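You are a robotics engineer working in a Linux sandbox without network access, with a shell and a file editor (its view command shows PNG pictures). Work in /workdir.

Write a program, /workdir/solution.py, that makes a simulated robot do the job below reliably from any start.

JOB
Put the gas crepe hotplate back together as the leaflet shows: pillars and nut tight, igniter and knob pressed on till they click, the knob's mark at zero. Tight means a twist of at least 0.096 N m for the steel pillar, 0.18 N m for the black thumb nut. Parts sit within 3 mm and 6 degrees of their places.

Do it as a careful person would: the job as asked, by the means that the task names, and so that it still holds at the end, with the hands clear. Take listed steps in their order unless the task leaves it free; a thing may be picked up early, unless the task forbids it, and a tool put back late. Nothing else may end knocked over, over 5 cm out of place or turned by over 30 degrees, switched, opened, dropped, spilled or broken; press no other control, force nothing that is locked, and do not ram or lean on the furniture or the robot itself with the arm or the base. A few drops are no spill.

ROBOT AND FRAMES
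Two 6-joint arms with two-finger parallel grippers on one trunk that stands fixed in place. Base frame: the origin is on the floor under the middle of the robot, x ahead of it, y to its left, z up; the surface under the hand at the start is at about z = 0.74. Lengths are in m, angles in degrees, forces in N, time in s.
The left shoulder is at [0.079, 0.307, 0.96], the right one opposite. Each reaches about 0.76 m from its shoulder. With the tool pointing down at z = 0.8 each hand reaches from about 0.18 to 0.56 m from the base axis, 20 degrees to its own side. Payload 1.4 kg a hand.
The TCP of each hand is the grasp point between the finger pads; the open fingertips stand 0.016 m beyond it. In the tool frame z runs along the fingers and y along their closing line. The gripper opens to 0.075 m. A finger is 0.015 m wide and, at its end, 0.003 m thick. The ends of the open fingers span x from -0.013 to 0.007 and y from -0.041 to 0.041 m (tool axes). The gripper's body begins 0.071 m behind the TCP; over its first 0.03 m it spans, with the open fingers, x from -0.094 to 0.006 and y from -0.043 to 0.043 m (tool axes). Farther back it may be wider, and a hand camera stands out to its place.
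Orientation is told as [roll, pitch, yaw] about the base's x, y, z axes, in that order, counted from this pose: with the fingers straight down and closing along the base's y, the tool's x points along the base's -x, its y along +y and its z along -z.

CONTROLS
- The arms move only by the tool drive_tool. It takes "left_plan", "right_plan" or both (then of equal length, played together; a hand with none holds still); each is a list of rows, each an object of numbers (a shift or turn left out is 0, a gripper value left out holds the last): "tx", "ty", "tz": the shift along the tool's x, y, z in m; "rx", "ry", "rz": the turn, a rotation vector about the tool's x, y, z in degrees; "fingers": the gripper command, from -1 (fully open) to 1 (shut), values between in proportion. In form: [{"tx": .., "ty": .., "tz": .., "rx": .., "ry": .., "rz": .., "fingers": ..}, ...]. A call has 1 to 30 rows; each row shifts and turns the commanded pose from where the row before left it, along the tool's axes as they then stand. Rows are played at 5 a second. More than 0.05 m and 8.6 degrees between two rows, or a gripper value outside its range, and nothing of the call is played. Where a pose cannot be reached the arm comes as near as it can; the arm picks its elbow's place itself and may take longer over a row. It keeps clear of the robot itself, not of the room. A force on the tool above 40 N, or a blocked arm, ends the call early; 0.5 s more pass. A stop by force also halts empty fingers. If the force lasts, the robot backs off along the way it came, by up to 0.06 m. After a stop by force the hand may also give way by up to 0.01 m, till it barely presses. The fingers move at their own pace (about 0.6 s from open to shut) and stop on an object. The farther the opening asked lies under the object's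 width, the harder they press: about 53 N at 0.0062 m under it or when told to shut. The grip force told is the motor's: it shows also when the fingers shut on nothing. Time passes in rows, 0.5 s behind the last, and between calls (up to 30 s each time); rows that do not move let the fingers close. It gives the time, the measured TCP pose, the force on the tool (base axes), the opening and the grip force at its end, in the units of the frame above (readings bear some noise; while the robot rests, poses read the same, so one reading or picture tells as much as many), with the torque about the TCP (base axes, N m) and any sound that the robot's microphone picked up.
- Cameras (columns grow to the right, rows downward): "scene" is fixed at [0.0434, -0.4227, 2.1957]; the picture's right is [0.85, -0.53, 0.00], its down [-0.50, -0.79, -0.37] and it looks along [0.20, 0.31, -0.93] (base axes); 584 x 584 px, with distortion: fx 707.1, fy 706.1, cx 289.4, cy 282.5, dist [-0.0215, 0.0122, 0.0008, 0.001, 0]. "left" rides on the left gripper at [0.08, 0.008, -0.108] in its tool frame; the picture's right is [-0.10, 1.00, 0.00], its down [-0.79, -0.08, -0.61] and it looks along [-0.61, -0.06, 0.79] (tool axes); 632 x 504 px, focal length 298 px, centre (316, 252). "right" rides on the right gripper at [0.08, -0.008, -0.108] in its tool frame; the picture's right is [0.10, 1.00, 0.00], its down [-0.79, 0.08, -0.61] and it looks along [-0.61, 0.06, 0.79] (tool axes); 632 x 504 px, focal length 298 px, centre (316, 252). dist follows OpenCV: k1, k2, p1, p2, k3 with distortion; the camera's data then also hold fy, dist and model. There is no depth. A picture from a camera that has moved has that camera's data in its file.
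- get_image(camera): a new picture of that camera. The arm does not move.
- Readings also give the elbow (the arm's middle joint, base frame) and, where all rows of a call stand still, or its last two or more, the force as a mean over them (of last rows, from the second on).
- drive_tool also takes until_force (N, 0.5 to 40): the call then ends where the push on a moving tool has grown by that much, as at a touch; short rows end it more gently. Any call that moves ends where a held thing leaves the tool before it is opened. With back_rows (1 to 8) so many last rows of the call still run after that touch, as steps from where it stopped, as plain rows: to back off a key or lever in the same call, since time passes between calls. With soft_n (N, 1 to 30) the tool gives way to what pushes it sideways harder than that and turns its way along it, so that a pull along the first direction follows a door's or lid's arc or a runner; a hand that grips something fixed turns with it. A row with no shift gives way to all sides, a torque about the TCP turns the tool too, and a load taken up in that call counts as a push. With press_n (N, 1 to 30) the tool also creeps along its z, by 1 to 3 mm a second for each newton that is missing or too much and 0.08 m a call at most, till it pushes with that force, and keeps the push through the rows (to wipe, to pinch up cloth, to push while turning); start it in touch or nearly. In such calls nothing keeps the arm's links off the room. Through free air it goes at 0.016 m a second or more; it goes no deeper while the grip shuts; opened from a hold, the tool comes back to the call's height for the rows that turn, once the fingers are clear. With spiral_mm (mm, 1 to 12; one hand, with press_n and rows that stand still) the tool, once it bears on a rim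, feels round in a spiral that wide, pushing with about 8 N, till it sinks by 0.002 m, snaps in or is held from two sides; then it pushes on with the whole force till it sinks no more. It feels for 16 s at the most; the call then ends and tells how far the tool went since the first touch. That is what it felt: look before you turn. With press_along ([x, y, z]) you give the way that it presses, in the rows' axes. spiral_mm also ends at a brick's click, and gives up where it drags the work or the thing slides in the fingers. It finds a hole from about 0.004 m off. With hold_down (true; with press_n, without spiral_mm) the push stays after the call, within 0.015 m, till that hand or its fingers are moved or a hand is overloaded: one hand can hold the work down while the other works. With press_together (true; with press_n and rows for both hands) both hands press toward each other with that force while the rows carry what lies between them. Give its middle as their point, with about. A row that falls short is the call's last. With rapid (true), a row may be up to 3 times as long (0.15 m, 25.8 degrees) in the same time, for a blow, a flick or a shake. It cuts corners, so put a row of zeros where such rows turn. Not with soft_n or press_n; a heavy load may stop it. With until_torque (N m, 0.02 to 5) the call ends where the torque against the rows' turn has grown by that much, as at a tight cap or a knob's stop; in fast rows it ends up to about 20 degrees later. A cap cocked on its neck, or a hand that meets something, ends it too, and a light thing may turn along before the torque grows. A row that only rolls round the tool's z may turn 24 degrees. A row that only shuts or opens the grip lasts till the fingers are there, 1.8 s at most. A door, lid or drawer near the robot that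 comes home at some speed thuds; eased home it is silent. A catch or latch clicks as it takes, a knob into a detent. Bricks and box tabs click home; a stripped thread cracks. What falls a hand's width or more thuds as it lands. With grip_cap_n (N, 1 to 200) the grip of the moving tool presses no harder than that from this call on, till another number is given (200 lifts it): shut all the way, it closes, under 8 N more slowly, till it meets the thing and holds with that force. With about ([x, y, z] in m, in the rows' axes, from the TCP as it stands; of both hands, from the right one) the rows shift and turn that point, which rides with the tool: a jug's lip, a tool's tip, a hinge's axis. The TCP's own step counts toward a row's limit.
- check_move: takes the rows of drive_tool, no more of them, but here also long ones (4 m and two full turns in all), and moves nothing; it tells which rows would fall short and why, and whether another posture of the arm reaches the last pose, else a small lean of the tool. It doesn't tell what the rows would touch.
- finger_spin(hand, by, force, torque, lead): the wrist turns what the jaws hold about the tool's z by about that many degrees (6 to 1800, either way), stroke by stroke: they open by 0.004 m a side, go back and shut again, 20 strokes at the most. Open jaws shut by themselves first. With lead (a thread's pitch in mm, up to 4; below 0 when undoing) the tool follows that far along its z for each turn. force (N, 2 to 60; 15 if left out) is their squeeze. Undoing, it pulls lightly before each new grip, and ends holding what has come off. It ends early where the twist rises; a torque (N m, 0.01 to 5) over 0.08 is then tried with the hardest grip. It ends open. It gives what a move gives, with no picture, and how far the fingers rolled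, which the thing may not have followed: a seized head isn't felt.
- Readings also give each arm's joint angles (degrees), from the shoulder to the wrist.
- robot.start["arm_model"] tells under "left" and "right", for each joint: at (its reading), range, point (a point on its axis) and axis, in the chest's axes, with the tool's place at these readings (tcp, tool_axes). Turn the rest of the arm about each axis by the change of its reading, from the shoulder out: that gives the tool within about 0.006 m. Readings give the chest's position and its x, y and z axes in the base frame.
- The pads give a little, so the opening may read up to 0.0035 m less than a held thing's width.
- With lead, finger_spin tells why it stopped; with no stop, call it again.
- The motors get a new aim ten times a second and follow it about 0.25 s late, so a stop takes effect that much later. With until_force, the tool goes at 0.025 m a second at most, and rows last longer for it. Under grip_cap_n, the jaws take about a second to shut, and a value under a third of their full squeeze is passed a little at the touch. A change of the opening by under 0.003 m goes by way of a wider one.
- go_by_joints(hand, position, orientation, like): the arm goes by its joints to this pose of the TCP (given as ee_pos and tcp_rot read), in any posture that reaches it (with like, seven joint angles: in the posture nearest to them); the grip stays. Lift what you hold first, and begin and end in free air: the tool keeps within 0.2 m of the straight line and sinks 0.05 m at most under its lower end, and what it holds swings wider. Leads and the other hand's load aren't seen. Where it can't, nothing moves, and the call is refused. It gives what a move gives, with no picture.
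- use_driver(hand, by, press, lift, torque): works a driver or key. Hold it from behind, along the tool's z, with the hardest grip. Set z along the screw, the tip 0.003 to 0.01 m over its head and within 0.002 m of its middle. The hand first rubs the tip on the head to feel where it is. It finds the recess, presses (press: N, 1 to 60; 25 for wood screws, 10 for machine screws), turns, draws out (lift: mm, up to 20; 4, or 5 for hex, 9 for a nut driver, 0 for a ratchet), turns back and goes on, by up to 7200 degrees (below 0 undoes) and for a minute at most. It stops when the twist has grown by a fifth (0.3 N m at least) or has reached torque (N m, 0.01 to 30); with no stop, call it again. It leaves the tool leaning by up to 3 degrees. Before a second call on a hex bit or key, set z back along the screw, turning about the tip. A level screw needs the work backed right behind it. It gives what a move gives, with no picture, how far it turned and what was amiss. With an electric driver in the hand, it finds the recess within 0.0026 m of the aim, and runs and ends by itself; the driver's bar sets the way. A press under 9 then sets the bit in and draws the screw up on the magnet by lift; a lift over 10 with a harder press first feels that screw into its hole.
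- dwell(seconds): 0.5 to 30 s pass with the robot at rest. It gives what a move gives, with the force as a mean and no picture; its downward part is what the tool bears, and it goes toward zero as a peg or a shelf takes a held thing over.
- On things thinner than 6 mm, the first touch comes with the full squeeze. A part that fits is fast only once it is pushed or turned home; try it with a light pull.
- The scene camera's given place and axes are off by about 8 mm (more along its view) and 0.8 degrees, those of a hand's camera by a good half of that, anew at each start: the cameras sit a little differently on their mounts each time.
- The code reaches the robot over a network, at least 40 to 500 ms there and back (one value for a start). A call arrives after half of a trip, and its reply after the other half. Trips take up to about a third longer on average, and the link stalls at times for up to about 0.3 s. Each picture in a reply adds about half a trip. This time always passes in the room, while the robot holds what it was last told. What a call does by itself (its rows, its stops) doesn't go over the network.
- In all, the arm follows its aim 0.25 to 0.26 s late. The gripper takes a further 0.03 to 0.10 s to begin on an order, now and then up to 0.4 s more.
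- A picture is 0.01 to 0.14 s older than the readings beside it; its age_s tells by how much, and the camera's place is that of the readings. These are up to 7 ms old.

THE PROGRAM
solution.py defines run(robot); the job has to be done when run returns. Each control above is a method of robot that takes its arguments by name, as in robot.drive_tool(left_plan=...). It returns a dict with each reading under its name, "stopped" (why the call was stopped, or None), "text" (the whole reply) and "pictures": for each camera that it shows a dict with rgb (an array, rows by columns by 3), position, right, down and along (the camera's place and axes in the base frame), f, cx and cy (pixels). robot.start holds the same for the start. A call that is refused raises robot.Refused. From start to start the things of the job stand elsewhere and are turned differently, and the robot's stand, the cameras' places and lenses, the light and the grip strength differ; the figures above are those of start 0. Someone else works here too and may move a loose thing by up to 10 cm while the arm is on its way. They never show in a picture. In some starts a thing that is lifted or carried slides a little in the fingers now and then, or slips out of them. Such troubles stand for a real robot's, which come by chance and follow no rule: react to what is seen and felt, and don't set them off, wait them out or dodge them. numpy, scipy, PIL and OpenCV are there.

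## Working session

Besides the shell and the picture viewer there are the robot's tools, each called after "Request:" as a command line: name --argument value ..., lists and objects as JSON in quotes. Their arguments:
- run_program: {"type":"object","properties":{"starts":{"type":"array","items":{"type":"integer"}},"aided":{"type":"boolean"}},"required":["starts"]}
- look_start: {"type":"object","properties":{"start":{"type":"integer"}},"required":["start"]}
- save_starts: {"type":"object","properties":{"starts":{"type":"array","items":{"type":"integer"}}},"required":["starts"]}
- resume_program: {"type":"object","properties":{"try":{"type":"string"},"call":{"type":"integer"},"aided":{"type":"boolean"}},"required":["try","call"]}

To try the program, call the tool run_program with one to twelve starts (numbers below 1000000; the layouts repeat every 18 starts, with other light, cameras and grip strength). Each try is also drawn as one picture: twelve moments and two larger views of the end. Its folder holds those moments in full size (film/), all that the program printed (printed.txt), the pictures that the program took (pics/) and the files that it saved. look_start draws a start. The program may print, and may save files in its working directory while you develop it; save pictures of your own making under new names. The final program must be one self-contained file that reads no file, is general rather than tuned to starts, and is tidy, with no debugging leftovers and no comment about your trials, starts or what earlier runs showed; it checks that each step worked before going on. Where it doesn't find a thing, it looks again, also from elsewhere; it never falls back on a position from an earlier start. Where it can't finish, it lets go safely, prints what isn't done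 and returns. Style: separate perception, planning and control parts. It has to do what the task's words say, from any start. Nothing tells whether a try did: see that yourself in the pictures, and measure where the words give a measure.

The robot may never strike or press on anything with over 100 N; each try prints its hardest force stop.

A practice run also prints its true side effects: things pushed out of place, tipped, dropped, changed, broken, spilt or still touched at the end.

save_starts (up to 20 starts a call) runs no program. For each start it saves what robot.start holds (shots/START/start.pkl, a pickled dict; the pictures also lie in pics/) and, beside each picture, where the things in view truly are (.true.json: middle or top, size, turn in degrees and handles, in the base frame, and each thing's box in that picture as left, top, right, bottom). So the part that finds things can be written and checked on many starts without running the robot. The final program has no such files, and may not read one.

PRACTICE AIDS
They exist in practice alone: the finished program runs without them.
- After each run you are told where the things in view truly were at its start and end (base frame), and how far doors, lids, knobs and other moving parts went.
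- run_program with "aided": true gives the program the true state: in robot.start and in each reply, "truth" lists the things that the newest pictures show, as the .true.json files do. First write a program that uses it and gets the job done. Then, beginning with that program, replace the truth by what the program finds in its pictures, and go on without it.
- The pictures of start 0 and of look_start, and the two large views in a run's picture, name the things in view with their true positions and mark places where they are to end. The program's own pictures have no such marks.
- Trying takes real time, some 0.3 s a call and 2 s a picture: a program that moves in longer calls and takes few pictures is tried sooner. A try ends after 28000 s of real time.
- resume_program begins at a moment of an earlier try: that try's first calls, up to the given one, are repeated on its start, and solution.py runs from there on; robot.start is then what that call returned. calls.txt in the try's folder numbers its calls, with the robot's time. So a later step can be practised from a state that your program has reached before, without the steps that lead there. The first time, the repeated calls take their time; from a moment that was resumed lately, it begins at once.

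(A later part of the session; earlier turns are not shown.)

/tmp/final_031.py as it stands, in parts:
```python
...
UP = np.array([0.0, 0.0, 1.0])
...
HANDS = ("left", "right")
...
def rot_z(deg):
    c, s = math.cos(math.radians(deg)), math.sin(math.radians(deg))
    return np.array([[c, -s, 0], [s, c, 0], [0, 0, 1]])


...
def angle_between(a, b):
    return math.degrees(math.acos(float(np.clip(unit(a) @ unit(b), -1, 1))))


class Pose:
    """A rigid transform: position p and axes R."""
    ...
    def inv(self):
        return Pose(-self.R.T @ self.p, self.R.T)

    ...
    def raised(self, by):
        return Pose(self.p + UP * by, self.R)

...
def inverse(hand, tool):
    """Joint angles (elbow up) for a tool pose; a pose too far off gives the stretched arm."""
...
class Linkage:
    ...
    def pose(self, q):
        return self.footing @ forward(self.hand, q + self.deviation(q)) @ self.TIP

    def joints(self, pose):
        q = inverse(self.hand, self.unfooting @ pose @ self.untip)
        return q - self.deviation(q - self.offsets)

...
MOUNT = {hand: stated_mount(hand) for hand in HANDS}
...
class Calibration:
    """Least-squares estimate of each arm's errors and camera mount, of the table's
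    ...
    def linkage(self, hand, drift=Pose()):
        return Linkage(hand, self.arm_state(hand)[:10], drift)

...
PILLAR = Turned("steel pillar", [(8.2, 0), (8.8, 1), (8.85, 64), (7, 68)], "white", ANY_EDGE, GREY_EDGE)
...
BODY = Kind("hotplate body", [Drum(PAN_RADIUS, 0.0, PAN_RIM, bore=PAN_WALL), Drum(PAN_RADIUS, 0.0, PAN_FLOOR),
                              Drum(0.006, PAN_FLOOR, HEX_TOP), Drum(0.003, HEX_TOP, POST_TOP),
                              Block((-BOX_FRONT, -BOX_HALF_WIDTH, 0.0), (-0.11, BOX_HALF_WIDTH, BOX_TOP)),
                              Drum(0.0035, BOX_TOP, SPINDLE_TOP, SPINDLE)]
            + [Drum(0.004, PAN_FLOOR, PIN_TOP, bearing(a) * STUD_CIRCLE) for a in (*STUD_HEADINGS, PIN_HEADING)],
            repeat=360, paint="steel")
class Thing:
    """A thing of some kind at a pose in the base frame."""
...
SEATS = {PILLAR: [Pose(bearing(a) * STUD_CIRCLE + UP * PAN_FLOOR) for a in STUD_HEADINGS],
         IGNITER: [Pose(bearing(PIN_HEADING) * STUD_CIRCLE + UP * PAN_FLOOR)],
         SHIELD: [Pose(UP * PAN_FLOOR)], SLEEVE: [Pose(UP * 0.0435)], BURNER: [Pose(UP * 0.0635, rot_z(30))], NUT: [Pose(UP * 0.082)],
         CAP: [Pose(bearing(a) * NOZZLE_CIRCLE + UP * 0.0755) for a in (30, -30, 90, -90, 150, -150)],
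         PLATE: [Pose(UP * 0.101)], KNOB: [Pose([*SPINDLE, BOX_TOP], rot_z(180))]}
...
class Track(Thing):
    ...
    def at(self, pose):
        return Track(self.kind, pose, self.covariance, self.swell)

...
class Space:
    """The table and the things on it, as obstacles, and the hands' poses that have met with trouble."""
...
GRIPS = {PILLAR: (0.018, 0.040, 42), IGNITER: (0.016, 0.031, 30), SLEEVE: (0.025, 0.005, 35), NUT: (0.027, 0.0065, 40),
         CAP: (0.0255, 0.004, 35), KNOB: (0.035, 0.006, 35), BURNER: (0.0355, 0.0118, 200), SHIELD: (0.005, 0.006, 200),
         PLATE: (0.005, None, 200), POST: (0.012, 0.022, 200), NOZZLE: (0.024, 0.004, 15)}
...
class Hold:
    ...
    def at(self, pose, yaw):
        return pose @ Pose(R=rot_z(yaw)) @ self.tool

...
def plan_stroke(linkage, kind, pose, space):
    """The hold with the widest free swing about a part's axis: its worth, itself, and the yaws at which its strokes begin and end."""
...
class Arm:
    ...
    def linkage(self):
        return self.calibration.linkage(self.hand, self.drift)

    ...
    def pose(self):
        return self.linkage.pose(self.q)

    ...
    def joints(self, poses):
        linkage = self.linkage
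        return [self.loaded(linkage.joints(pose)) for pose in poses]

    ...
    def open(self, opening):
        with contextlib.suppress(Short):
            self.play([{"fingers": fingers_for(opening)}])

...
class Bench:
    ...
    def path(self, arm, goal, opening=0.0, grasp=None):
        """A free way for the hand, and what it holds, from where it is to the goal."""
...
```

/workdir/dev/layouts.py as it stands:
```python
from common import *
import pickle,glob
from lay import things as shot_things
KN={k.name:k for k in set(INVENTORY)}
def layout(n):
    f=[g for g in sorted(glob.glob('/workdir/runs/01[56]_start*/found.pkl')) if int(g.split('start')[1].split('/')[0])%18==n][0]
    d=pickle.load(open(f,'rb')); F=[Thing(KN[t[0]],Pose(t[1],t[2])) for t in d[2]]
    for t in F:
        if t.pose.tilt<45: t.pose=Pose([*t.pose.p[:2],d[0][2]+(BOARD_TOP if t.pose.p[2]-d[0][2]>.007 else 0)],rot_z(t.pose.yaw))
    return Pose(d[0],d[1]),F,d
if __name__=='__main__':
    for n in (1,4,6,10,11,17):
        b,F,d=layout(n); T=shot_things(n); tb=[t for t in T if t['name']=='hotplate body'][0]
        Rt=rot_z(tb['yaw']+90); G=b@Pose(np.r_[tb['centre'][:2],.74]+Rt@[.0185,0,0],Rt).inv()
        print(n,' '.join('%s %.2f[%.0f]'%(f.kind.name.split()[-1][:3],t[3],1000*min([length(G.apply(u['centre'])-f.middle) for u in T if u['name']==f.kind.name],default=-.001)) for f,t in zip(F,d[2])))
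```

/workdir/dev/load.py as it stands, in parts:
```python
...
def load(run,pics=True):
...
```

```bash
cd /workdir; cat dev/rec.py | head -50; sed -n 1,40p dev/fake2.py; cat > /tmp/a1.py <<'E'
import sys,json,glob,os; sys.path.insert(0,'/workdir')
import numpy as np
import importlib.util
sp=importlib.util.spec_from_file_location('S','/tmp/final_031.py'); S=importlib.util.module_from_spec(sp); sp.loader.exec_module(S)
from types import SimpleNamespace
globals().update({k:v for k,v in vars(S).items() if not k.startswith('__')})
np.set_printoptions(precision=1,suppress=True,linewidth=200)
cal=Calibration()
print(GRIPS[PILLAR])
for c,yaw in (((.5368,-.0592),8),((.552,-.088),1),((.545,.025),0),((.59,.018),0),((.5,.049),0),((.495,-.025),0)):
    body=Pose([*c,.74],rot_z(yaw)); pose=body@SEATS[PILLAR][0].raised(.0012)
    space=Space(.74,[Thing(BODY,body)])
    for h in HANDS:
        L=cal.linkage(h); p=plan_stroke(L,PILLAR,pose,space)
        if p:
            _,hold,a,b=p
            print(c,pose.p*1000,h,'%.2f'%p[0],'lean %.0f'%angle_between(hold.at(pose,a).R[:,2],-UP),a,b,hold.width,hold.opening,L.joints(hold.at(pose,a)),L.joints(hold.at(pose,(a+b)/2)),L.joints(hold.at(pose,b)))
for n in (131,135,137,141,143,156,159,182,184,202,204,206,226,228):
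    j=json.load(open('/workdir/runs/031_start247/pics/%03d_right.json'%n))
    if n==131: print(j)
    R=np.c_[j['right'],j['down'],j['along']]
    t=Pose(np.array(j['position']),R)@MOUNT['right'].inv()
    print(n,t.p*1000,'lean %.1f'%angle_between(t.R[:,2],-UP),inverse('right',t))
E
python3 /tmp/a1.py
```

```text
import pickle, time as _time, os
class Rec:
    """development wrapper: logs every call and reply; can replay the calls of an earlier try first"""
    def __init__(s,robot,replay=None,upto=0):
        s._r=robot; s.start=robot.start; s.Refused=robot.Refused; s._f=open('log.pkl','wb'); s.n=0; s.t=0; s.truth=[]; s.old=[]; s.upto=upto
        if replay:
            with open(replay,'rb') as f:
                while True:
                    try: e=pickle.load(f)
                    except Exception: break
                    if e[1]!='note' and e[0]<=upto: s.old.append(e)
            for e in s.old:
                for c in e[3]['pictures'].values(): c['rgb']=cv2.imdecode(c['rgb'],1)
            s.start=s.old[0][3]
        s._put('start',{},s.start)
    def _put(s,name,kw,r):
        s.t=r.get('time_s',s.t); s.truth=r.get('truth',s.truth)
        r=dict(r); r.pop('arm_model',None)
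        r['pictures']={c:{**p,'rgb':cv2.imencode('.png',p['rgb'])[1]} for c,p in r.get('pictures',{}).items()}
        pickle.dump((s.n,name,kw,r,_time.time()),s._f); s._f.flush()
    def note(s,**kw): s._put('note',kw,{})
    def __getattr__(s,name):
        f=getattr(s._r,name)
        def g(**kw):
            s.n+=1
            if s.n<=s.upto:
                e=s.old[s.n]; assert e[1]==name,(s.n,e[1],name)
                s._put(name,e[2],e[3])
                if 'refused' in e[3]: raise s.Refused(e[3]['refused'])
                return e[3]
            try: r=f(**kw)
            except s.Refused as e: s._put(name,kw,{'refused':str(e)}); raise
            s._put(name,kw,r); return r
        return g
from fake import *
import fake
job,B,b=setup(13); log=[]
def q(*a,**k):
    if a[0] in('==','strokes','== turn burner','!!','!! stuck','drag to','== FLIP') : print(R.n,'%.0f'%R.t,*[np.round(x,1) if isinstance(x,np.ndarray) else x for x in a])
common.dbg=q
for kind,seats in SEATS.items():
    if kind is NUT: break
    for t,s in zip([t for t in B.things if t.kind is kind],seats): t.pose=b@s; t.seat=s
cnt=[0]
def fitted(self,*a,**k):
    p=self.pose
    if self.kind is BURNER and cnt[0]<1: cnt[0]+=1; p=p@Pose(R=rot_z(9))
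    t=self.at(p); t.agree,t.count=80,90; return t
Track.fitted=fitted; Calibration.sight_body=lambda *a,**k:True
Bench.find_anew=lambda s,t:t
Grasp.firm=property(lambda s:True)
Hands.lower=lambda s,g:0.0
old=Arm.turn
def turn(s,*p,torque):
    if B.seated(NUT).screwed>2100: return True
    return old(s,*p,torque=torque)
Arm.turn=turn
R.held=.027; job.mount(NUT,SEATS[NUT][0]); print('nut done',B.seated(NUT).fast)
R.held=.025; job.mount(CAP,SEATS[CAP][0])
def press(s,g,h,f): s.arm.sounds+='click'; return 0
Grasp.press=press
R.held=.035; job.mount(KNOB,SEATS[KNOB][0])
(0.018, 0.04, 42)
(0.5368, -0.0592) [632.9 -45.7 781.2] left 2.35 lean 50 350.0 290.0 0.018 0.03 [ 36.8  69.7  39.8  25.4 115.7  24.4] [31.  61.8 56.8 10.6 89.  -0.3] [ 25.3  70.9  37.5  27.   62.4 -25.3]
(0.5368, -0.0592) [632.9 -45.7 781.2] right 3.01 lean 44 415.0 335.0 0.018 0.03 [ 17.6  65.3  44.4  35.5  60.  -36. ] [24.2 54.7 66.7 13.9 90.6  1.1] [ 30.7  66.9  40.9  38.6 120.7  38.5]
(0.552, -0.088) [649.  -86.3 781.2] left 0.57 lean 55 340.0 325.0 0.018 0.03 [ 36.5  72.   39.7  13.8 104.   10.6] [34.9 70.1 43.9 10.5 96.6  5.2] [33.2 69.6 45.   9.5 89.1 -0.1]
(0.552, -0.088) [649.  -86.3 781.2] right 3.01 lean 44 420.0 340.0 0.018 0.03 [ 13.3  66.8  41.4  38.2  58.8 -38.2] [19.8 54.6 66.8 13.9 89.  -0.7] [ 26.4  65.2  44.4  35.7 119.5  36.3]
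(0.545, 0.025) [642.   25.  781.2] left 2.72 lean 44 365.0 305.0 0.018 0.03 [ 30.4  66.8  42.1  32.4 113.6  27.4] [25.4 59.4 57.7 18.2 90.   0.5] [ 20.4  66.3  43.1  31.3  66.4 -26.2]
(0.545, 0.025) [642.   25.  781.2] right 2.35 lean 50 60.0 0.0 0.018 0.03 [ 23.4  69.6  40.1  25.7  62.4 -25.3] [29.1 61.1 58.3  9.9 89.1 -0.3] [ 34.9  68.6  42.   24.4 115.8  24.5]
(0.59, 0.018) [687.   18.  781.2] left 1.63 lean 50 350.0 320.0 0.018 0.03 [ 27.1  70.7  39.   20.9 102.8  11.5] [24.1 68.3 44.  16.9 89.1 -0.3] [ 21.2  71.2  38.   21.6  75.5 -12.1]
(0.59, 0.018) [687.   18.  781.2] right 1.09 lean 55 35.0 10.0 0.018 0.03 [25.2 69.7 44.7 10.1 81.8 -5.4] [28.  69.2 45.7  9.4 94.3  3.4] [ 30.6  72.5  38.8  14.8 106.6  12.5]
(0.5, 0.049) [597.   49.  781.2] left 3.54 lean 37 385.0 285.0 0.018 0.03 [ 31.4  67.4  36.   53.4 119.9  50.4] [25.1 51.6 68.5 22.3 89.8  0.3] [ 18.9  67.1  36.8  52.8  59.6 -49.9]
(0.5, 0.049) [597.   49.  781.2] right 2.80 lean 44 65.0 0.0 0.018 0.03 [ 27.8  66.3  43.   32.4  64.7 -28.4] [33.2 58.4 59.5 17.4 90.2  0.8] [ 38.6  67.1  41.1  34.2 115.4  30.2]
(0.495, -0.025) [592.  -25.  781.2] left 3.07 lean 44 370.0 285.0 0.018 0.03 [ 38.3  65.8  42.8  38.1 121.   39.2] [31.3 53.8 68.3 13.2 88.9 -0.6] [ 24.5  67.6  39.5  40.7  57.1 -40.9]
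(0.495, -0.025) [592.  -25.  781.2] right 3.37 lean 37 430.0 345.0 0.018 0.03 [ 21.9  64.1  43.2  45.4  62.9 -41.6] [27.4 53.2 65.5 23.7 89.6  0.1] [ 32.9  64.   43.2  45.5 116.3  41.7]
{'position': [0.2923, 0.1214, 0.8784], 'right': [-0.7098, 0.7043, 0.0149], 'down': [0.1451, 0.1255, 0.9814], 'along': [0.6893, 0.6987, -0.1913], 'f': 297.5, 'cx': 316.0, 'cy': 252.0, 'age_s': 0.033}
131 [384.9 215.3 849.6] lean 41.2 [58.9 55.5 59.7 24.3 98.3 16.5]
135 [384.  217.5 810.5] lean 41.1 [59.  58.9 62.3 18.4 98.  16.7]
137 [383.8 217.5 810.2] lean 41.2 [59.  58.8 62.7 18.1 98.1 16.7]
141 [615.4 -43.2 875.3] lean 39.7 [26.  57.1 50.  34.  98.5 16.3]
143 [622.5 -42.2 864.7] lean 40.9 [25.8 58.4 50.6 30.9 98.5 16.1]
156 [612.3 -59.9 933.7] lean 43.8 [ 18.4  58.3  35.   51.1  62.6 -36.3]
159 [621.7 -57.5 892.3] lean 43.4 [ 18.1  63.6  34.   48.1  61.7 -36. ]
182 [609.2 -61.9 923.6] lean 42.5 [ 18.2  59.5  34.3  52.5  62.3 -36.5]
184 [619.1 -57.4 887.9] lean 42.5 [ 18.3  63.6  34.5  48.2  62.4 -35.8]
202 [609.  -61.4 923. ] lean 42.5 [ 18.3  59.4  34.6  52.2  62.4 -36.4]
204 [618.7 -57.5 884.4] lean 42.3 [ 18.3  63.7  35.1  47.8  62.3 -35.5]
206 [618.6 -57.5 883.9] lean 42.3 [ 18.3  63.7  35.1  47.8  62.3 -35.5]
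226 [608.  -60.9 919.8] lean 42.3 [ 18.4  59.5  35.1  52.1  62.4 -36.3]
228 [619.9 -56.4 887.2] lean 42.6 [ 18.4  64.   34.1  48.2  62.3 -35.7]
```

```bash
cd /workdir; python3 - <<'E'
from PIL import Image, ImageDraw
import glob,os
fs=sorted(glob.glob('runs/031_start236/pics/*.png'))
fs=[f for f in fs if 480<=int(os.path.basename(f)[:3])<=583][:30]
W,H=316,252
im=Image.new('RGB',(W*6,H*5))
for i,f in enumerate(fs):
    p=Image.open(f).resize((W,H)); ImageDraw.Draw(p).text((4,4),os.path.basename(f),fill=(255,255,0)); im.paste(p,(W*(i%6),H*(i//6)))
im.save('/tmp/m236.png')
E
```

```text
(no output)
```

View /tmp/m236.png

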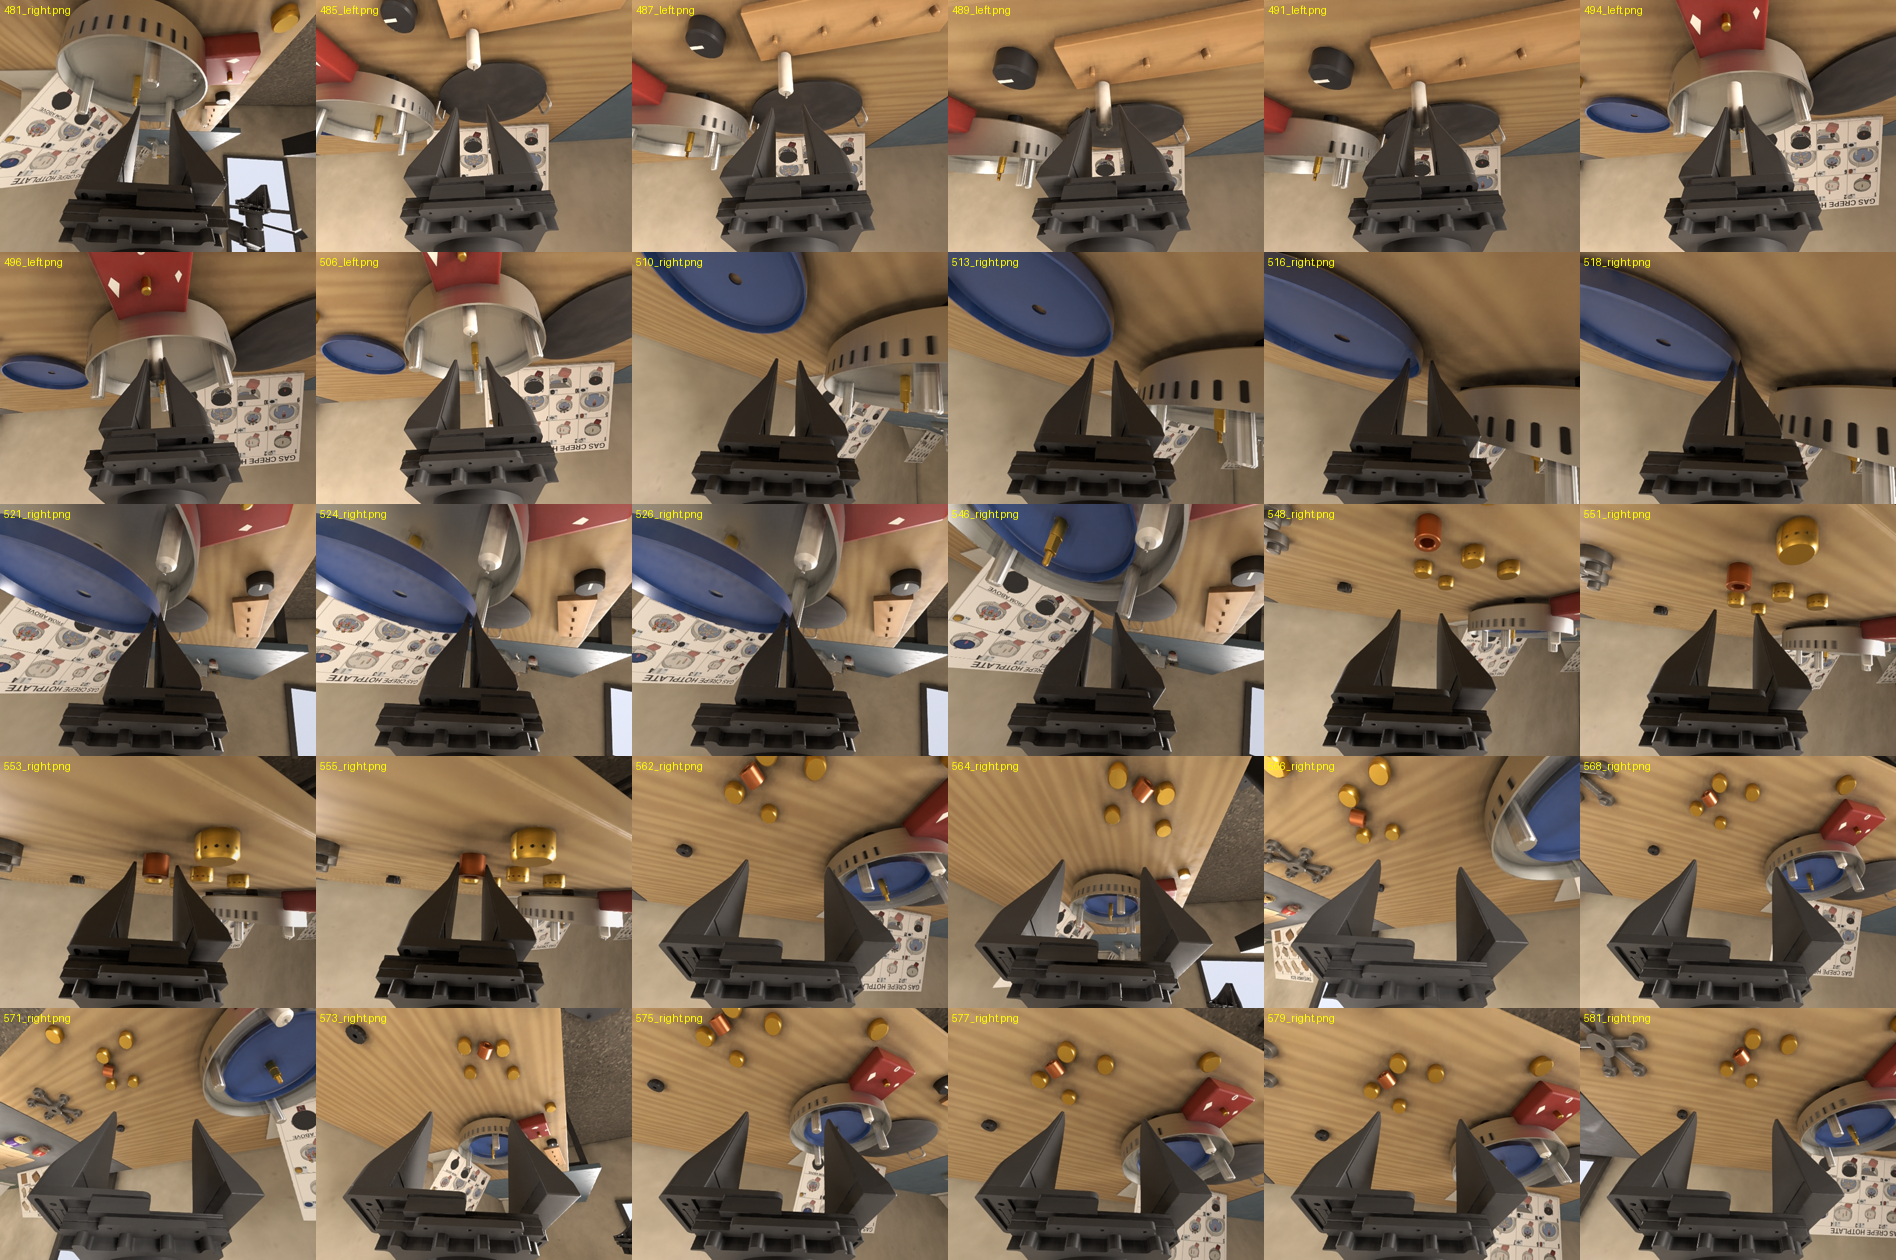

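```bash
cd /workdir; sed -n 1700,1760p solution.py; sed -n 1807,1978p solution.py; sed -n 2036,2060p solution.py; cat dev/fake.py; cat dev/ed.py
```

```text
                and space.clearance(balls, [pose] + column(linkage, pose, space.table + 0.2)) > 0.015):
            return pose
    return None


# ======================================================================================
# Planning: holds, and the legs by which a part gets to its seat
# ======================================================================================

YAWS = np.arange(0, 360, 10)
STAGING_COST, DRAG_COST, TROUBLE_COST = 2.5, 10.0, 3.0
DRAG_REACH, STROKE_REACH, BODY_SHIFT = 0.68, 0.705, 0.041
SHIELD_FLARE, LYING_ROOM = 8.0, 0.033

# For each kind: the width between the pads, the height of the fingertips over its foot, and the grip force.
GRIPS = {PILLAR: (0.018, 0.040, 42), IGNITER: (0.016, 0.031, 30), SLEEVE: (0.025, 0.005, 35), NUT: (0.027, 0.0065, 40),
         CAP: (0.0255, 0.004, 35), KNOB: (0.035, 0.006, 35), BURNER: (0.0355, 0.0118, 200), SHIELD: (0.005, 0.006, 200),
         PLATE: (0.005, None, 200), POST: (0.012, 0.022, 200), NOZZLE: (0.024, 0.004, 15)}

# For each kind, over its seat: the top of its peg, and a height that it gets under only by going on.
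FITS = {PILLAR: (0.010, 0.0065), IGNITER: (0.012, 0.006), SHIELD: (0.054, 0.009), SLEEVE: (0.0505, 0.004), BURNER: (0.0305, 0.004),
        NUT: (0.012, 0.008), CAP: (0.009, 0.004), PLATE: (0.007, 0.007), KNOB: (0.012, 0.006)}


class Hold:
    """A way to hold a part: the tool's pose in the part's frame, before a turn about the part's axis.

    A hold that drags has the shut fingers lying on the part's top."""

    def __init__(self, kind, tool, cost=0.0, drags=False):
        self.kind, self.tool, self.cost, self.drags = kind, tool, cost, drags
        self.width, _, self.force = GRIPS[kind]
        self.opening = 0.0 if drags else self.width + (0.014 if kind in (SHIELD, PLATE) else 0.012)

    def at(self, pose, yaw):
        return pose @ Pose(R=rot_z(yaw)) @ self.tool

    @property
    def blindness(self):
        """The cost of seeing a small part from the side, where its distance is hard to tell, or a tall one end on."""
        slant = angle_between(self.tool.R @ -MOUNT["left"].p, -UP)
        end_on = max(18 - slant, 0) * (self.kind in (PILLAR, IGNITER))
        return (max(slant - 64, end_on) / 7.5) ** 2 if isinstance(self.kind, Turned) else 0.0

    def way_out(self, pose, yaw):
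        """The direction in which the open fingers come off the part."""
        return pose.R @ rot_z(yaw) @ HANDLES[0].R[:, 2] if self.kind is PLATE else UP


def pinch(point, lean, pad):
    """The leaning tool that has a point (x, z) of its pads at this point."""
    R = tool_axes(0, lean)
    return Pose(point - R @ [pad[0], 0.0, pad[1]], R)


def holds_of(kind):
    height = GRIPS[kind][1]
    if kind in (PILLAR, IGNITER):
        leans = (-120, -110, -100, -90, -55, -50, -45, -40, -20, -10, 0, 10, 20, 30, 37, 44, 50, 55, 60, 65, 70, 90, 100, 110, 120)
        tips = np.interp(np.abs(leans), (70, 90, 100, 120), (0.016, 0.012, 0.012, 0.015))
        return [Hold(kind, pinch(UP * (height + 0.012 * (60 < lean < 80)), lean, (-0.003, tip))) for lean, tip in zip(leans, tips)]
        gap, floor = (np.reshape(gaps, (len(good), -1)).min(1) for gaps in space.gaps(balls, [t.raised(z) for t in tools for z in rises]))
        low = np.array([space.table + 0.008 - (tool.apply(HAND_BALLS[:, :3])[:, 2] - HAND_BALLS[:, 3]).min() for tool in tools])
        own = own_gaps(linkage.hand, balls, tools)
        troubles = np.array([space.troubles(linkage.hand, tool) for tool in tools])
        straight = LEAST_BEND + 3 + 3 * np.minimum(troubles, 2) - bends
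        terms = [leans[good] / 35, (14 - margins) / 9, straight / 3, (0.008 - gap) / 0.004, low / 0.004, (0.012 - own) / 0.008]
        total = np.sum(np.maximum(terms, 0) ** 2, 0) + TROUBLE_COST * troubles
        costs[good] = np.where((gap > 0.001) & (floor > 0.0012) & (margins > 0.8) & (own > -0.004), total, math.inf)
    return costs


def levelled(pose):
    """The pose of a lying round part, rolled so that its y axis is level."""
    y = unit(np.cross(UP, pose.R[:, 2]))
    return Pose(pose.p, np.c_[np.cross(y, pose.R[:, 2]), y, pose.R[:, 2]]) if pose.lies else pose


def hold_costs(linkage, holds, pose, space, lift=0.015):
    """The cost of each hold, at each yaw, on a part with this pose."""
    kind, costs = holds[0].kind, np.full((len(holds), len(YAWS)), math.inf)
    step = 180 if pose.lies or kind in (PLATE, NOZZLE) else 60 if kind is BURNER and not holds[0].drags else 10
    if length((pose.p - arm_base(linkage.hand))[:2]) < 0.77 + kind.radius:
        for row, hold in enumerate(holds):
            tools = [hold.at(pose, yaw) for yaw in YAWS[::step // 10]]
            balls = gripper_balls(hold.opening, None if hold.drags or kind is POST else hold.width)
            costs[row, ::step // 10] = hold.cost + tool_costs(linkage, tools, balls, space, lift=lift)
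    return costs


class Leg:
    """One carry of a part by one hand, to its seat or to a stop on the table."""

    def __init__(self, hand, thing, hold, yaw, goal, cost):
        self.hand, self.thing, self.hold, self.yaw, self.goal, self.cost, self.final = hand, thing, hold, yaw, goal, cost, False


def cheapest(legs):
    """The cheapest of these legs that can be done, or None."""
    return min((leg for leg in legs if np.isfinite(leg.cost)), key=lambda leg: leg.cost, default=None)


def steps_of(thing):
    """How many of the yaws it takes till a part looks the same again; a fallen knob's mark is not known."""
    return max(1, thing.kind.repeat // 10) if thing.pose.tilt < 45 else 1


def best_leg(hand, thing, goal, first, second):
    """The leg by the cheapest hold that suits the tables of costs at both of its ends."""
    period = steps_of(thing)
    first, second = (costs.reshape(len(costs), -1, period) for costs in (first, second))
    total = first.min(1) + second.min(1)
    row, offset = np.unravel_index(np.argmin(total), total.shape)
    pick, place = (YAWS[np.argmin(costs[row, :, offset]) * period + offset] for costs in (first, second))
    return Leg(hand, thing, HOLDS[thing.kind][row], pick, goal @ Pose(R=rot_z(place - pick)), total[row, offset])


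def free_spots(radius, space, border, hands, count):
    """Places on the table, well apart, where a part can be left between two legs."""
    points = np.array([(x, y, space.table) for x in np.arange(0.26, 0.72, 0.02) for y in np.arange(-0.7, 0.7, 0.02)])
    room = np.min([thing.distance(points + UP * 0.004) for thing in space.things], 0) - radius
    room = np.minimum(room, [depth_within(border, point) - radius for point in points])
    reach = np.max([np.linalg.norm((points - arm_base(hand))[:, :2], axis=1) for hand in hands], 0)
    worth = np.where((room > 0.012) & (reach < 0.68), np.minimum(room, 0.06) - 0.25 * np.abs(reach - 0.45), -math.inf)
    spots = []
    while len(spots) < count and np.isfinite(worth.max()):
        spots.append(points[np.argmax(worth)])
        worth[np.linalg.norm(points - spots[-1], axis=1) < 0.05] = -math.inf
    return spots


def plan_put_down(linkage, kind, in_tool, opening, space, border):
    """A free place on the table for a held part, standing if that can be done; None if there is none."""
    standing = [Pose(spot, rot_z(yaw)) for spot in free_spots(kind.radius, space, border, [linkage.hand], 24) for yaw in YAWS]
    lying = [laid(kind, spot, yaw) @ Pose(R=rot_z(roll)) for spot in free_spots(LYING_ROOM, space, border, [linkage.hand], 4)
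             for yaw in YAWS[::3] for roll in YAWS if isinstance(kind, Turned)]
    for poses in filter(None, (standing, lying)):
        costs = tool_costs(linkage, [pose @ in_tool.inv() for pose in poses], gripper_balls(opening), space)
        if np.isfinite(costs.min()):
            return poses[int(np.argmin(costs))]
    return None


def drag_legs(linkage, thing, space):
    """Legs by which one hand draws a far part nearer."""
    hand, holds, inward = linkage.hand, DRAGS[thing.kind], (arm_base(linkage.hand) - thing.pose.p)[:2]
    first = hold_costs(linkage, holds, thing.pose, space) if length(inward) > DRAG_REACH else np.full(1, math.inf)
    for turn, way in itertools.product((0, -25, 25), (0.055, 0.03)) if np.isfinite(first.min()) else ():
        goal = thing.pose.shifted(bearing(heading(inward) + turn) * way)
        lane = np.linspace(thing.pose.p, goal.p, 6)[1:] + UP * 0.005
        if all(other.distance(lane).min() > thing.kind.radius + 0.004 for other in space.things):
            total = np.max([first] + [hold_costs(linkage, holds, thing.pose.blend(goal, share), space) for share in (0.5, 1.0)], 0)
            total += (wrap(YAWS + thing.pose.yaw - heading(-inward) - turn) / 8) ** 2
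            row, column = np.unravel_index(np.argmin(total), total.shape)
            yield Leg(hand, thing, holds[row], YAWS[column], goal, DRAG_COST + total[row, column] / 4 + abs(turn) / 20 - 20 * way)


class Route:
    """The ways in which one part can get from where it is to a seat."""

    def __init__(self, linkages, thing, seat, space, border):
        thing.pose = levelled(thing.pose)
        self.linkages, self.thing, self.seat, self.space, self.border = linkages, thing, seat, space.without(thing), border
        self.picks = {hand: self.costs(hand, thing.pose) for hand in HANDS}
        self.places = {hand: self.costs(hand, seat, FITS[thing.kind][0] + 0.005) + self.sight_costs(hand) for hand in HANDS}

    def sight_costs(self, hand):
        """What each hold costs in sight at the seat.

        The plate is watched by the other hand, so its handle on that side is dearer; with the knob, the camera must stay off the plate."""
        kind, seat = self.thing.kind, self.seat
        costs = np.array([[hold.blindness] for hold in HOLDS[kind]])
        if kind not in (PLATE, KNOB):
            return costs
        tools = [[hold.at(seat, yaw) for yaw in YAWS] for hold in HOLDS[kind]]
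        if kind is PLATE:
            return 6.0 * np.array([[SIDE[hand] * (tool.p - seat.p)[1] < 0 for tool in row] for row in tools])
        outward = np.array([[(seat.inv() @ tool @ MOUNT[hand]).p[0] for tool in row] for row in tools])
        return costs + (np.maximum(0.045 - outward, 0) / 0.025) ** 2

    def costs(self, hand, pose, lift=0.015):
        return hold_costs(self.linkages[hand], HOLDS[self.thing.kind], pose, self.space, lift)

    def direct(self):
        for hand in HANDS:
            leg = best_leg(hand, self.thing, self.seat, self.picks[hand], self.places[hand])
            leg.final = True
            if self.thing.kind is KNOB and self.thing.pose.tilt > 45:
                leg.cost = math.inf
            yield leg

    def staged(self, first, second):
        """Legs that stand the part on the table, from where the second hand takes it on."""
        thing = self.thing
        for spot in free_spots(thing.kind.radius, self.space, self.border, (first, second), 8):
            stops = {hand: self.costs(hand, Pose(spot)) for hand in {first, second}}
            for steps in range(steps_of(thing)):
                there, onward = (np.roll(stops[hand], -steps, 1) for hand in (first, second))
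                leg = best_leg(first, thing, Pose(spot, rot_z(10 * steps)), self.picks[first], there)
                leg.cost += STAGING_COST + best_leg(second, thing, self.seat, onward, self.places[second]).cost
                yield leg

    def relaid(self, hand):
        """Legs that lay a fallen part on its side elsewhere, from where it can be stood up."""
        thing, kind = self.thing, self.thing.kind
        spots = free_spots(LYING_ROOM, self.space, self.border, [hand], 8)
        standing = np.min([self.costs(hand, Pose(spot)) for spot in spots] or [self.places[hand]], 0)
        for spot, turn in itertools.product(spots, range(0, 360, 30)):
            pose = laid(kind, spot, turn)
            there = self.costs(hand, pose)
            leg = best_leg(hand, thing, pose, self.picks[hand], there)
            leg.cost += 2 * STAGING_COST + best_leg(hand, thing, pose, there, standing).cost
            yield leg

    def first_leg(self):
        """The first leg of the cheapest way, or None."""
        thing, legs = self.thing, list(self.direct())

        def dearer_than(cost):
            return min(leg.cost for leg in legs) > cost

        for first, second in itertools.product(HANDS, HANDS):
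            if dearer_than(self.picks[first].min() + self.places[second].min() + STAGING_COST + 1):
                legs += self.staged(first, second)
        if np.isfinite(min(costs.min() for costs in self.places.values())):
            for hand in HANDS:
                if thing.pose.tilt > 45 and dearer_than(self.picks[hand].min() + 2 * STAGING_COST + 6):
                    legs += self.relaid(hand)
                if thing.pose.tilt < 45 and thing.kind in DRAGS and min(costs.min() for costs in self.picks.values()) > 6:
                    legs += drag_legs(self.linkages[hand], thing, self.space)
        return cheapest(legs)


    """The leg that slides the body by its post; None if there is no need or way."""
    post = Thing(POST, body.raised(PAN_FLOOR))
    post.seat = Pose(UP * PAN_FLOOR)
    legs = []
    for shift, hand in itertools.product(body_shifts(linkages, body, space)[:1], HANDS):
        costs = hold_costs(linkages[hand], HOLDS[POST], post.pose, space) + np.abs(wrap(YAWS + body.yaw - heading(-shift))) / 20
        costs += angle_between(outward(hand, body.p), -shift) / 15
        row, column = np.unravel_index(np.argmin(costs), costs.shape)
        legs.append(Leg(hand, post, HOLDS[POST][row], YAWS[column], post.pose.shifted(shift), costs[row, column]))
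    return cheapest(legs)


def plan_burner_turn(linkages, burner, turn, space):
    """The leg that turns the seated burner by so many degrees, held across one of its nozzles; None if there is no way."""
    legs = []
    for hand, point in itertools.product(HANDS, NOZZLES):
        spoke = Pose(point, rot_z(heading(point)))
        nozzle, goal = Thing(NOZZLE, burner.pose @ spoke), burner.pose @ Pose(R=rot_z(turn)) @ spoke
        nozzle.seat = burner.seat @ spoke
        costs = sum(hold_costs(linkages[hand], HOLDS[NOZZLE], pose, space.without(burner)) for pose in (nozzle.pose, goal))
        row, column = np.unravel_index(np.argmin(costs), costs.shape)
        legs.append(Leg(hand, nozzle, HOLDS[NOZZLE][row], YAWS[column], goal, costs[row, column]))
    return cheapest(legs)


from layouts import *
import common,pickle
def rpy(R):
    M=R@TOOL_DOWN.T; return [math.degrees(math.atan2(M[2,1],M[2,2])),-math.degrees(math.asin(M[2,0])),math.degrees(math.atan2(M[1,0],M[0,0]))]
class Fake:
    class Refused(Exception): pass
    def __init__(s):
        s.P={h:rest_pose(h) for h in HANDS}; s.w={h:.075 for h in HANDS}; s.t=0; s.n=0; s.held=.005
        s.start=s.reply(); s.start['pictures']={h:s.pic(h) for h in HANDS}
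    def pic(s,h):
        c=s.P[h]@MOUNT[h]; return dict(rgb=np.random.randint(90,110,(504,632,3)).astype(np.uint8),position=c.p,right=c.R[:,0],down=c.R[:,1],along=c.R[:,2],f=298,cx=316,cy=252)
    def reply(s):
        r={'stopped':None}
        for h in HANDS: r.update({h+'_ee_pos':s.P[h].p,h+'_tcp_rot':rpy(s.P[h].R),h+'_width':s.w[h],h+'_gripper_force':0,h+'_wrist_force':[0,0,0],h+'_moment':[0,0,0]})
        return r
    def get_image(s,camera): s.n+=1; return {'pictures':{camera:s.pic(camera)}}
    def drive_tool(s,**kw):
        s.n+=1
        for h in HANDS:
            for row in kw.get(h+'_plan',[]):
                v=[row.get(k,0) for k in ROW_KEYS]; s.P[h]=s.P[h]@Pose(v[:3],rot_vec(v[3:])); s.t+=.2
                if 'fingers' in row: s.w[h]=max(s.held,(1-row['fingers'])*.0375)
        s.t+=.5
        return s.reply()
def tru(*a): return ''
common.tru=tru
def quiet(*a,**k): print(R.n,'%.0f'%R.t,*[np.round(x,1) if isinstance(x,np.ndarray) else x for x in a])
common.dbg=quiet
R=Fake(); common.DBG=SimpleNamespace(failed=[],skip=[],limit=1e9)
def setup(n):
    b,F,d=layout(n); job=Job(R); B=job.bench; B.calibration.put_body(b,1,1); B.things=F; B.border=np.float32(b.apply([[-.25,-.6,0],[.4,-.6,0],[.4,.6,0],[-.25,.6,0]])[:,None,:2]); return job,B,b
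if __name__=='__main__':
    job,B,b=setup(15)
    for kind,seats in SEATS.items():
        if kind is PLATE: break
        for t,s in zip([t for t in B.things if t.kind is kind],seats): t.pose=b@s; t.seat=s
    def fitted(self,*a,**k):
        t=self.at(self.pose); t.agree,t.count=80,90; return t
    Track.fitted=fitted; Calibration.sight_body=lambda *a,**k:True
    job.mount(PLATE,SEATS[PLATE][0]); print(B.busy,B.guards,R.P['right'].p)
    B.locate_body('left')
def sub(f,a,b,n=1):
    s=open('/workdir/src/'+f).read(); assert a in s,(f,a); open('/workdir/src/'+f,'w').write(s.replace(a,b,n))
def cut(f,a,b,new):
    """replace from marker a up to (not including) marker b (None: end of file)"""
    s=open('/workdir/src/'+f).read(); i=s.index(a); j=len(s) if b is None else s.index(b,i+1); open('/workdir/src/'+f,'w').write(s[:i]+new+s[j:])
```

```bash
cd /workdir; grep -n "def screw" -B30 -A34 src/q_hand.py; sed -n 1,75p src/r_job.py; grep -n "^class Space" -A62 solution.py
```

```text
393-            return "snap" in arm.sounds or "click" in arm.sounds
394-
395-        for force in (4, 6, 9, 12, 15, 19):
396-            if not clicked():
397-                grasp.press(goal, -0.002, force)
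398-                dbg("press", force, grasp.pose.minus(goal), arm.sounds)  #DBG
399-        if not clicked() and self.lift_off(goal, FITS[grasp.thing.kind][0] + 0.01):
400-            raise Setback(f"a {grasp.thing.kind.name} does not click home")
401-
402-    def reach_for_stroke(self, thing, backward=False):
403-        """Brings the open fingers round a threaded part. Returns the arm, its hold, and the turn and the tool's poses of one stroke."""
404-        space = self.bench.space.without(thing)
405-        thing.pose = self.bench.calibration.body @ thing.seat.raised(0.0012)
406-        plans = {hand: plan_stroke(linkage, thing.kind, thing.pose, space) for hand, linkage in self.bench.linkages.items()}
407-        hand = max(HANDS, key=lambda hand: plans[hand][0] if plans[hand] else -math.inf)
408-        if not plans[hand]:
409-            raise Setback(f"a {thing.kind.name} cannot be turned")
410-        _, hold, first, last = plans[hand]
411-        dbg("strokes", hand, first, last, angle_between(hold.tool.R[:, 2], -UP))  #DBG
412-        yaws = np.linspace(first, last, 2 + int((first - last) / 8.2))[::-1 if backward else 1]
413-        arm, _ = self.reach_round(hand, thing, hold, yaws[0])
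414-        return arm, hold, first - last, [hold.at(thing.pose, yaw) for yaw in yaws]
415-
416-    def slacken(self, thing):
417-        """Undoes a tight part by a short stroke."""
418-        arm, hold, _, stroke = self.reach_for_stroke(thing, backward=True)
419-        arm.grip(200)
420-        arm.move(*stroke[1:7])
421-        self.let_go(arm, hold.opening)
422-
423:    def screw(self, thing):
424-        """Screws a part down stroke by stroke, till it resists the full twist at once.
425-
426-        Stops that come too early are the joints' own friction; then it takes more twist to stop a stroke."""
427-        needed, twist = THREADS[thing.kind]
428-        arm, hold, swing, stroke = self.reach_for_stroke(thing)
429-
430-        def grip_force():
431-            return THREAD_GRIP + 6 * max(0.0, 1 + (thing.screwed - needed) / 200)
432-
433-        arm.grip(grip_force())
434-        resisted, doubts, limit = 0, 0, thing.screwed + 1.6 * needed
435-        while thing.screwed < limit and resisted < 8:
436-            if abs(arm.opening - hold.width) > 0.008:
437-                raise Astray(thing)
438-            stopped = arm.turn(*stroke[1:], torque=twist * 2 ** min(doubts // 2, 3))
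439-            reached = int(np.argmin([length(vec_of(pose.R.T @ arm.pose.R)) for pose in stroke]))
440-            turned = reached * swing / (len(stroke) - 1)
441-            thing.screwed += turned
442-            doubts += stopped and thing.screwed < needed
443-            resisted = resisted * (turned < 20) + 1 if stopped else 0
444-            dbg("stroke", "%.0f" % thing.screwed, stopped, doubts, "%.2f" % arm.twist(thing.pose.p), arm.pose.minus(stroke[reached]), "%.1f" % (arm.opening * 1000), arm.reply[arm.hand + "_gripper_force"], arm.sounds, tru(self.bench, thing)[-4:])  #DBG
445-            tight = thing.screwed > needed and resisted >= (4 if doubts > 1 else 2)
446-            if tight or (doubts > 1 and thing.screwed > 1.3 * needed):
447-                break
448-            arm.regrip(*stroke[reached::-1], opening=hold.opening, force=grip_force())
449-        self.let_go(arm, hold.opening)
450-        if thing.screwed >= limit:
451-            raise Setback(f"a {thing.kind.name} does not get tight")
452-
453-    def check(self, thing):
454-        """Where a part that was put on its seat is, seen from the hand that left it or else from elsewhere."""
455-        bench, arm, poses, best = self.bench, self.bench.arm, [], (thing, 0.0)
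456-        spread = (2, 2, 2, 1.5, 1.5, 4) if thing.kind is PLATE else (0.7, 0.7, 2.0, 0.5, 0.5, 8)
457-        for attempt in range(3):
# ======================================================================================
# The job, step by step as the leaflet lists it
# ======================================================================================

ATTEMPTS = 7
TROUBLES = (Setback, ValueError, LookupError, ArithmeticError, cv2.error)

# For parts that have play on their seats: how far off (mm, degrees of tilt, degrees of turn) they may be left.
LEEWAY = {BURNER: (9.0, 9.0, 2.0), PLATE: (2.3, 1.3, 4.5), KNOB: (9.0, 9.0, 5.5)}


class Askew(Setback):
    """A part was seen to sit badly; it only has to be set anew."""


class Job:
    def __init__(self, robot):
        self.bench = Bench(robot)
        self.hands, self.part, self.body_slid = Hands(self.bench), None, False

    def choose_leg(self, kind, seat):
        """The next leg of the loose part that is easiest to bring to this seat."""
        bench, body = self.bench, self.bench.calibration.body

        def rank(thing):
            return length(thing.pose.p - (body @ seat).p) > 0.015, thing.setbacks, thing.pose.tilt > 45, length(thing.middle - body.p)

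        for _ in range(2):
            loose = [thing for thing in bench.things if thing.kind is kind and thing.seat is None]
            for thing in sorted(loose, key=rank):
                leg = Route(bench.linkages, thing, body @ seat, bench.space, bench.border).first_leg()
                if leg:
                    return leg
            bench.things = [thing for thing in bench.things if thing not in loose]
            bench.search(kind, loose[0].middle if loose else None)
        raise Missing(f"no {kind.name} is within reach")

    def carry(self, kind, seat):
        """Takes a loose part to this seat, or to a stop on its way there."""
        hands, leg = self.hands, self.choose_leg(kind, seat)
        thing = self.part = leg.thing
        dbg("==", kind.name, leg.hand, leg.final, "drag" * leg.hold.drags, "cost %.1f" % leg.cost, "lean %.0f/%.0f" % tuple(angle_between(leg.hold.at(p, leg.yaw).R[:, 2], -UP) for p in (thing.pose, leg.goal)), thing.pose.p * 1000, "" if leg.final else leg.goal.p * 1000)  #DBG
        if leg.hold.drags:
            hands.drag(leg)
            if length(self.bench.find_anew(thing).middle - thing.middle) > 0.02:
                self.bench.shunned.append(hands.focus)
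            return
        fallen = thing.pose.tilt > 45
        hands.pick(leg)
        goal = hands.place(leg.goal, leg.final)
        if leg.final and kind in (IGNITER, KNOB):
            hands.click(goal)
        hands.release()
        thing.pose, thing.seat = (goal, seat) if leg.final else (goal, None)
        self.bench.calibration.bare &= not (leg.final and kind is SHIELD)
        self.bench.shunned.clear()
        if kind is KNOB and fallen and not goal.lies:
            self.bench.find_anew(thing)

    def approve(self, thing):
        """Takes a part as fast if it is seen to sit well; else it is to be set anew."""
        seen = self.hands.check(thing)
        shift, tilt, turn = LEEWAY.get(thing.kind, (5.0, math.inf, math.inf))
        off = seen.minus(thing.pose)
        thing.fast = length(off[:3]) < shift and length(off[3:5]) < tilt and abs(off[5]) < turn
        if not thing.fast:
            thing.pose, thing.seat = seen, None
            raise Askew(f"the {thing.kind.name} sits askew")
        if thing.kind in LEEWAY:
            thing.pose = seen if thing.kind is PLATE else Pose(thing.pose.p, rot_z(seen.yaw))

    def tighten(self, thing):
        """Screws a part tight; if it is then seen to stand proud of its seat, it is screwed on."""
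        for _ in range(2):
            self.hands.screw(thing)
1588:class Space:
1589-    """The table and the things on it, as obstacles, and the hands' poses that have met with trouble."""
1590-
1591-    def __init__(self, table, things, shunned=()):
1592-        self.table, self.things, self.shunned = table, list(things), shunned
1593-
1594-    def without(self, *things):
1595-        return Space(self.table, [t for t in self.things if t not in things], self.shunned)
1596-
1597-    def troubles(self, hand, pose):
1598-        return sum(who == hand and length(other.p - pose.p) < 0.1 and np.trace(other.R.T @ pose.R) > 2.85 for who, other in self.shunned)
1599-
1600-    def gaps(self, balls, poses):
1601-        """For each pose, the least gap of these balls to the things, and that to the table."""
1602-        points = np.array([pose.apply(balls[:, :3]) for pose in poses])
1603-        radii = np.broadcast_to(balls[:, 3], points.shape[:2])
1604-        gaps, above = np.full(radii.shape, FAR), points[..., 2] - radii - self.table
1605-        for thing in self.things:
1606-            if thing.pose.tilt < 45:
1607-                near = ((above < thing.pose.p[2] - self.table + thing.kind.height + thing.kind.radius * thing.pose.tilt / 57 + FAR)
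1608-                        & (np.hypot(*np.moveaxis(points[..., :2] - thing.pose.p[:2], -1, 0)) - radii < thing.kind.radius + FAR))
1609-            else:
1610-                near = np.linalg.norm(points - thing.middle, axis=-1) - radii < thing.kind.height + FAR
1611-            if near.any():
1612-                gaps[near] = np.minimum(gaps[near], thing.distance(points[near]) - radii[near])
1613-        return gaps.min(1), above.min(1)
1614-
1615-    def clearance(self, balls, poses):
1616-        return float(np.min(self.gaps(balls, poses)))
1617-
1618-
1619-def within_reach(linkage, pose, anchor=None):
1620-    """The pose, leaned as far as the wrist needs, drawn in as far as the elbow needs and pushed out from the robot's own parts.
1621-
1622-    No more is asked of it than holds for the anchor, a pose from which it was raised."""
1623-    hand, balls = linkage.hand, gripper_balls(0.04)
1624-    bend = min(LEAST_BEND, linkage.joints(anchor)[2] - 0.1) if anchor else LEAST_BEND
1625-    gap = min(0.0, own_gaps(hand, balls, [anchor])[0] - 1e-4) if anchor else 0.0
1626-    for _ in range(150):
1627-        q = linkage.joints(pose)
1628-        if q[3] > linkage.limits(q)[1][3] - 0.8:
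1629-            pose = leaned_out(hand, pose, 0.25)
1630-        elif q[2] < bend:
1631-            pose = pose.shifted(outward(hand, pose.p) * -0.001)
1632-        elif own_gaps(hand, balls, [pose])[0] < gap:
1633-            pose = pose.shifted([0.002, 0.0, 0.0])
1634-        else:
1635-            break
1636-    return pose
1637-
1638-
1639-def between(linkage, first, last):
1640-    """Poses along the straight way in joint space."""
1641-    a, b = linkage.clamped(linkage.joints(first)), linkage.clamped(linkage.joints(last))
1642-    count = 2 + int(np.max(np.abs(b - a) * [1, 1, 1, 0.5, 0.5, 0.3]) / 1.5)
1643-    return [linkage.pose(a + (b - a) * t) for t in np.linspace(0, 1, count)]
1644-
1645-
1646-def column(linkage, pose, height, step=0.025):
1647-    """Poses from this one up to a height, as straight as the arm allows."""
1648-    rises = np.linspace(0, height - pose.p[2], 2 + int(max(height - pose.p[2], 0) / step))[1:]
1649-    return [within_reach(linkage, pose.raised(rise), pose if rise < 0.04 else None) for rise in rises if rise > 0.001]
1650-
```

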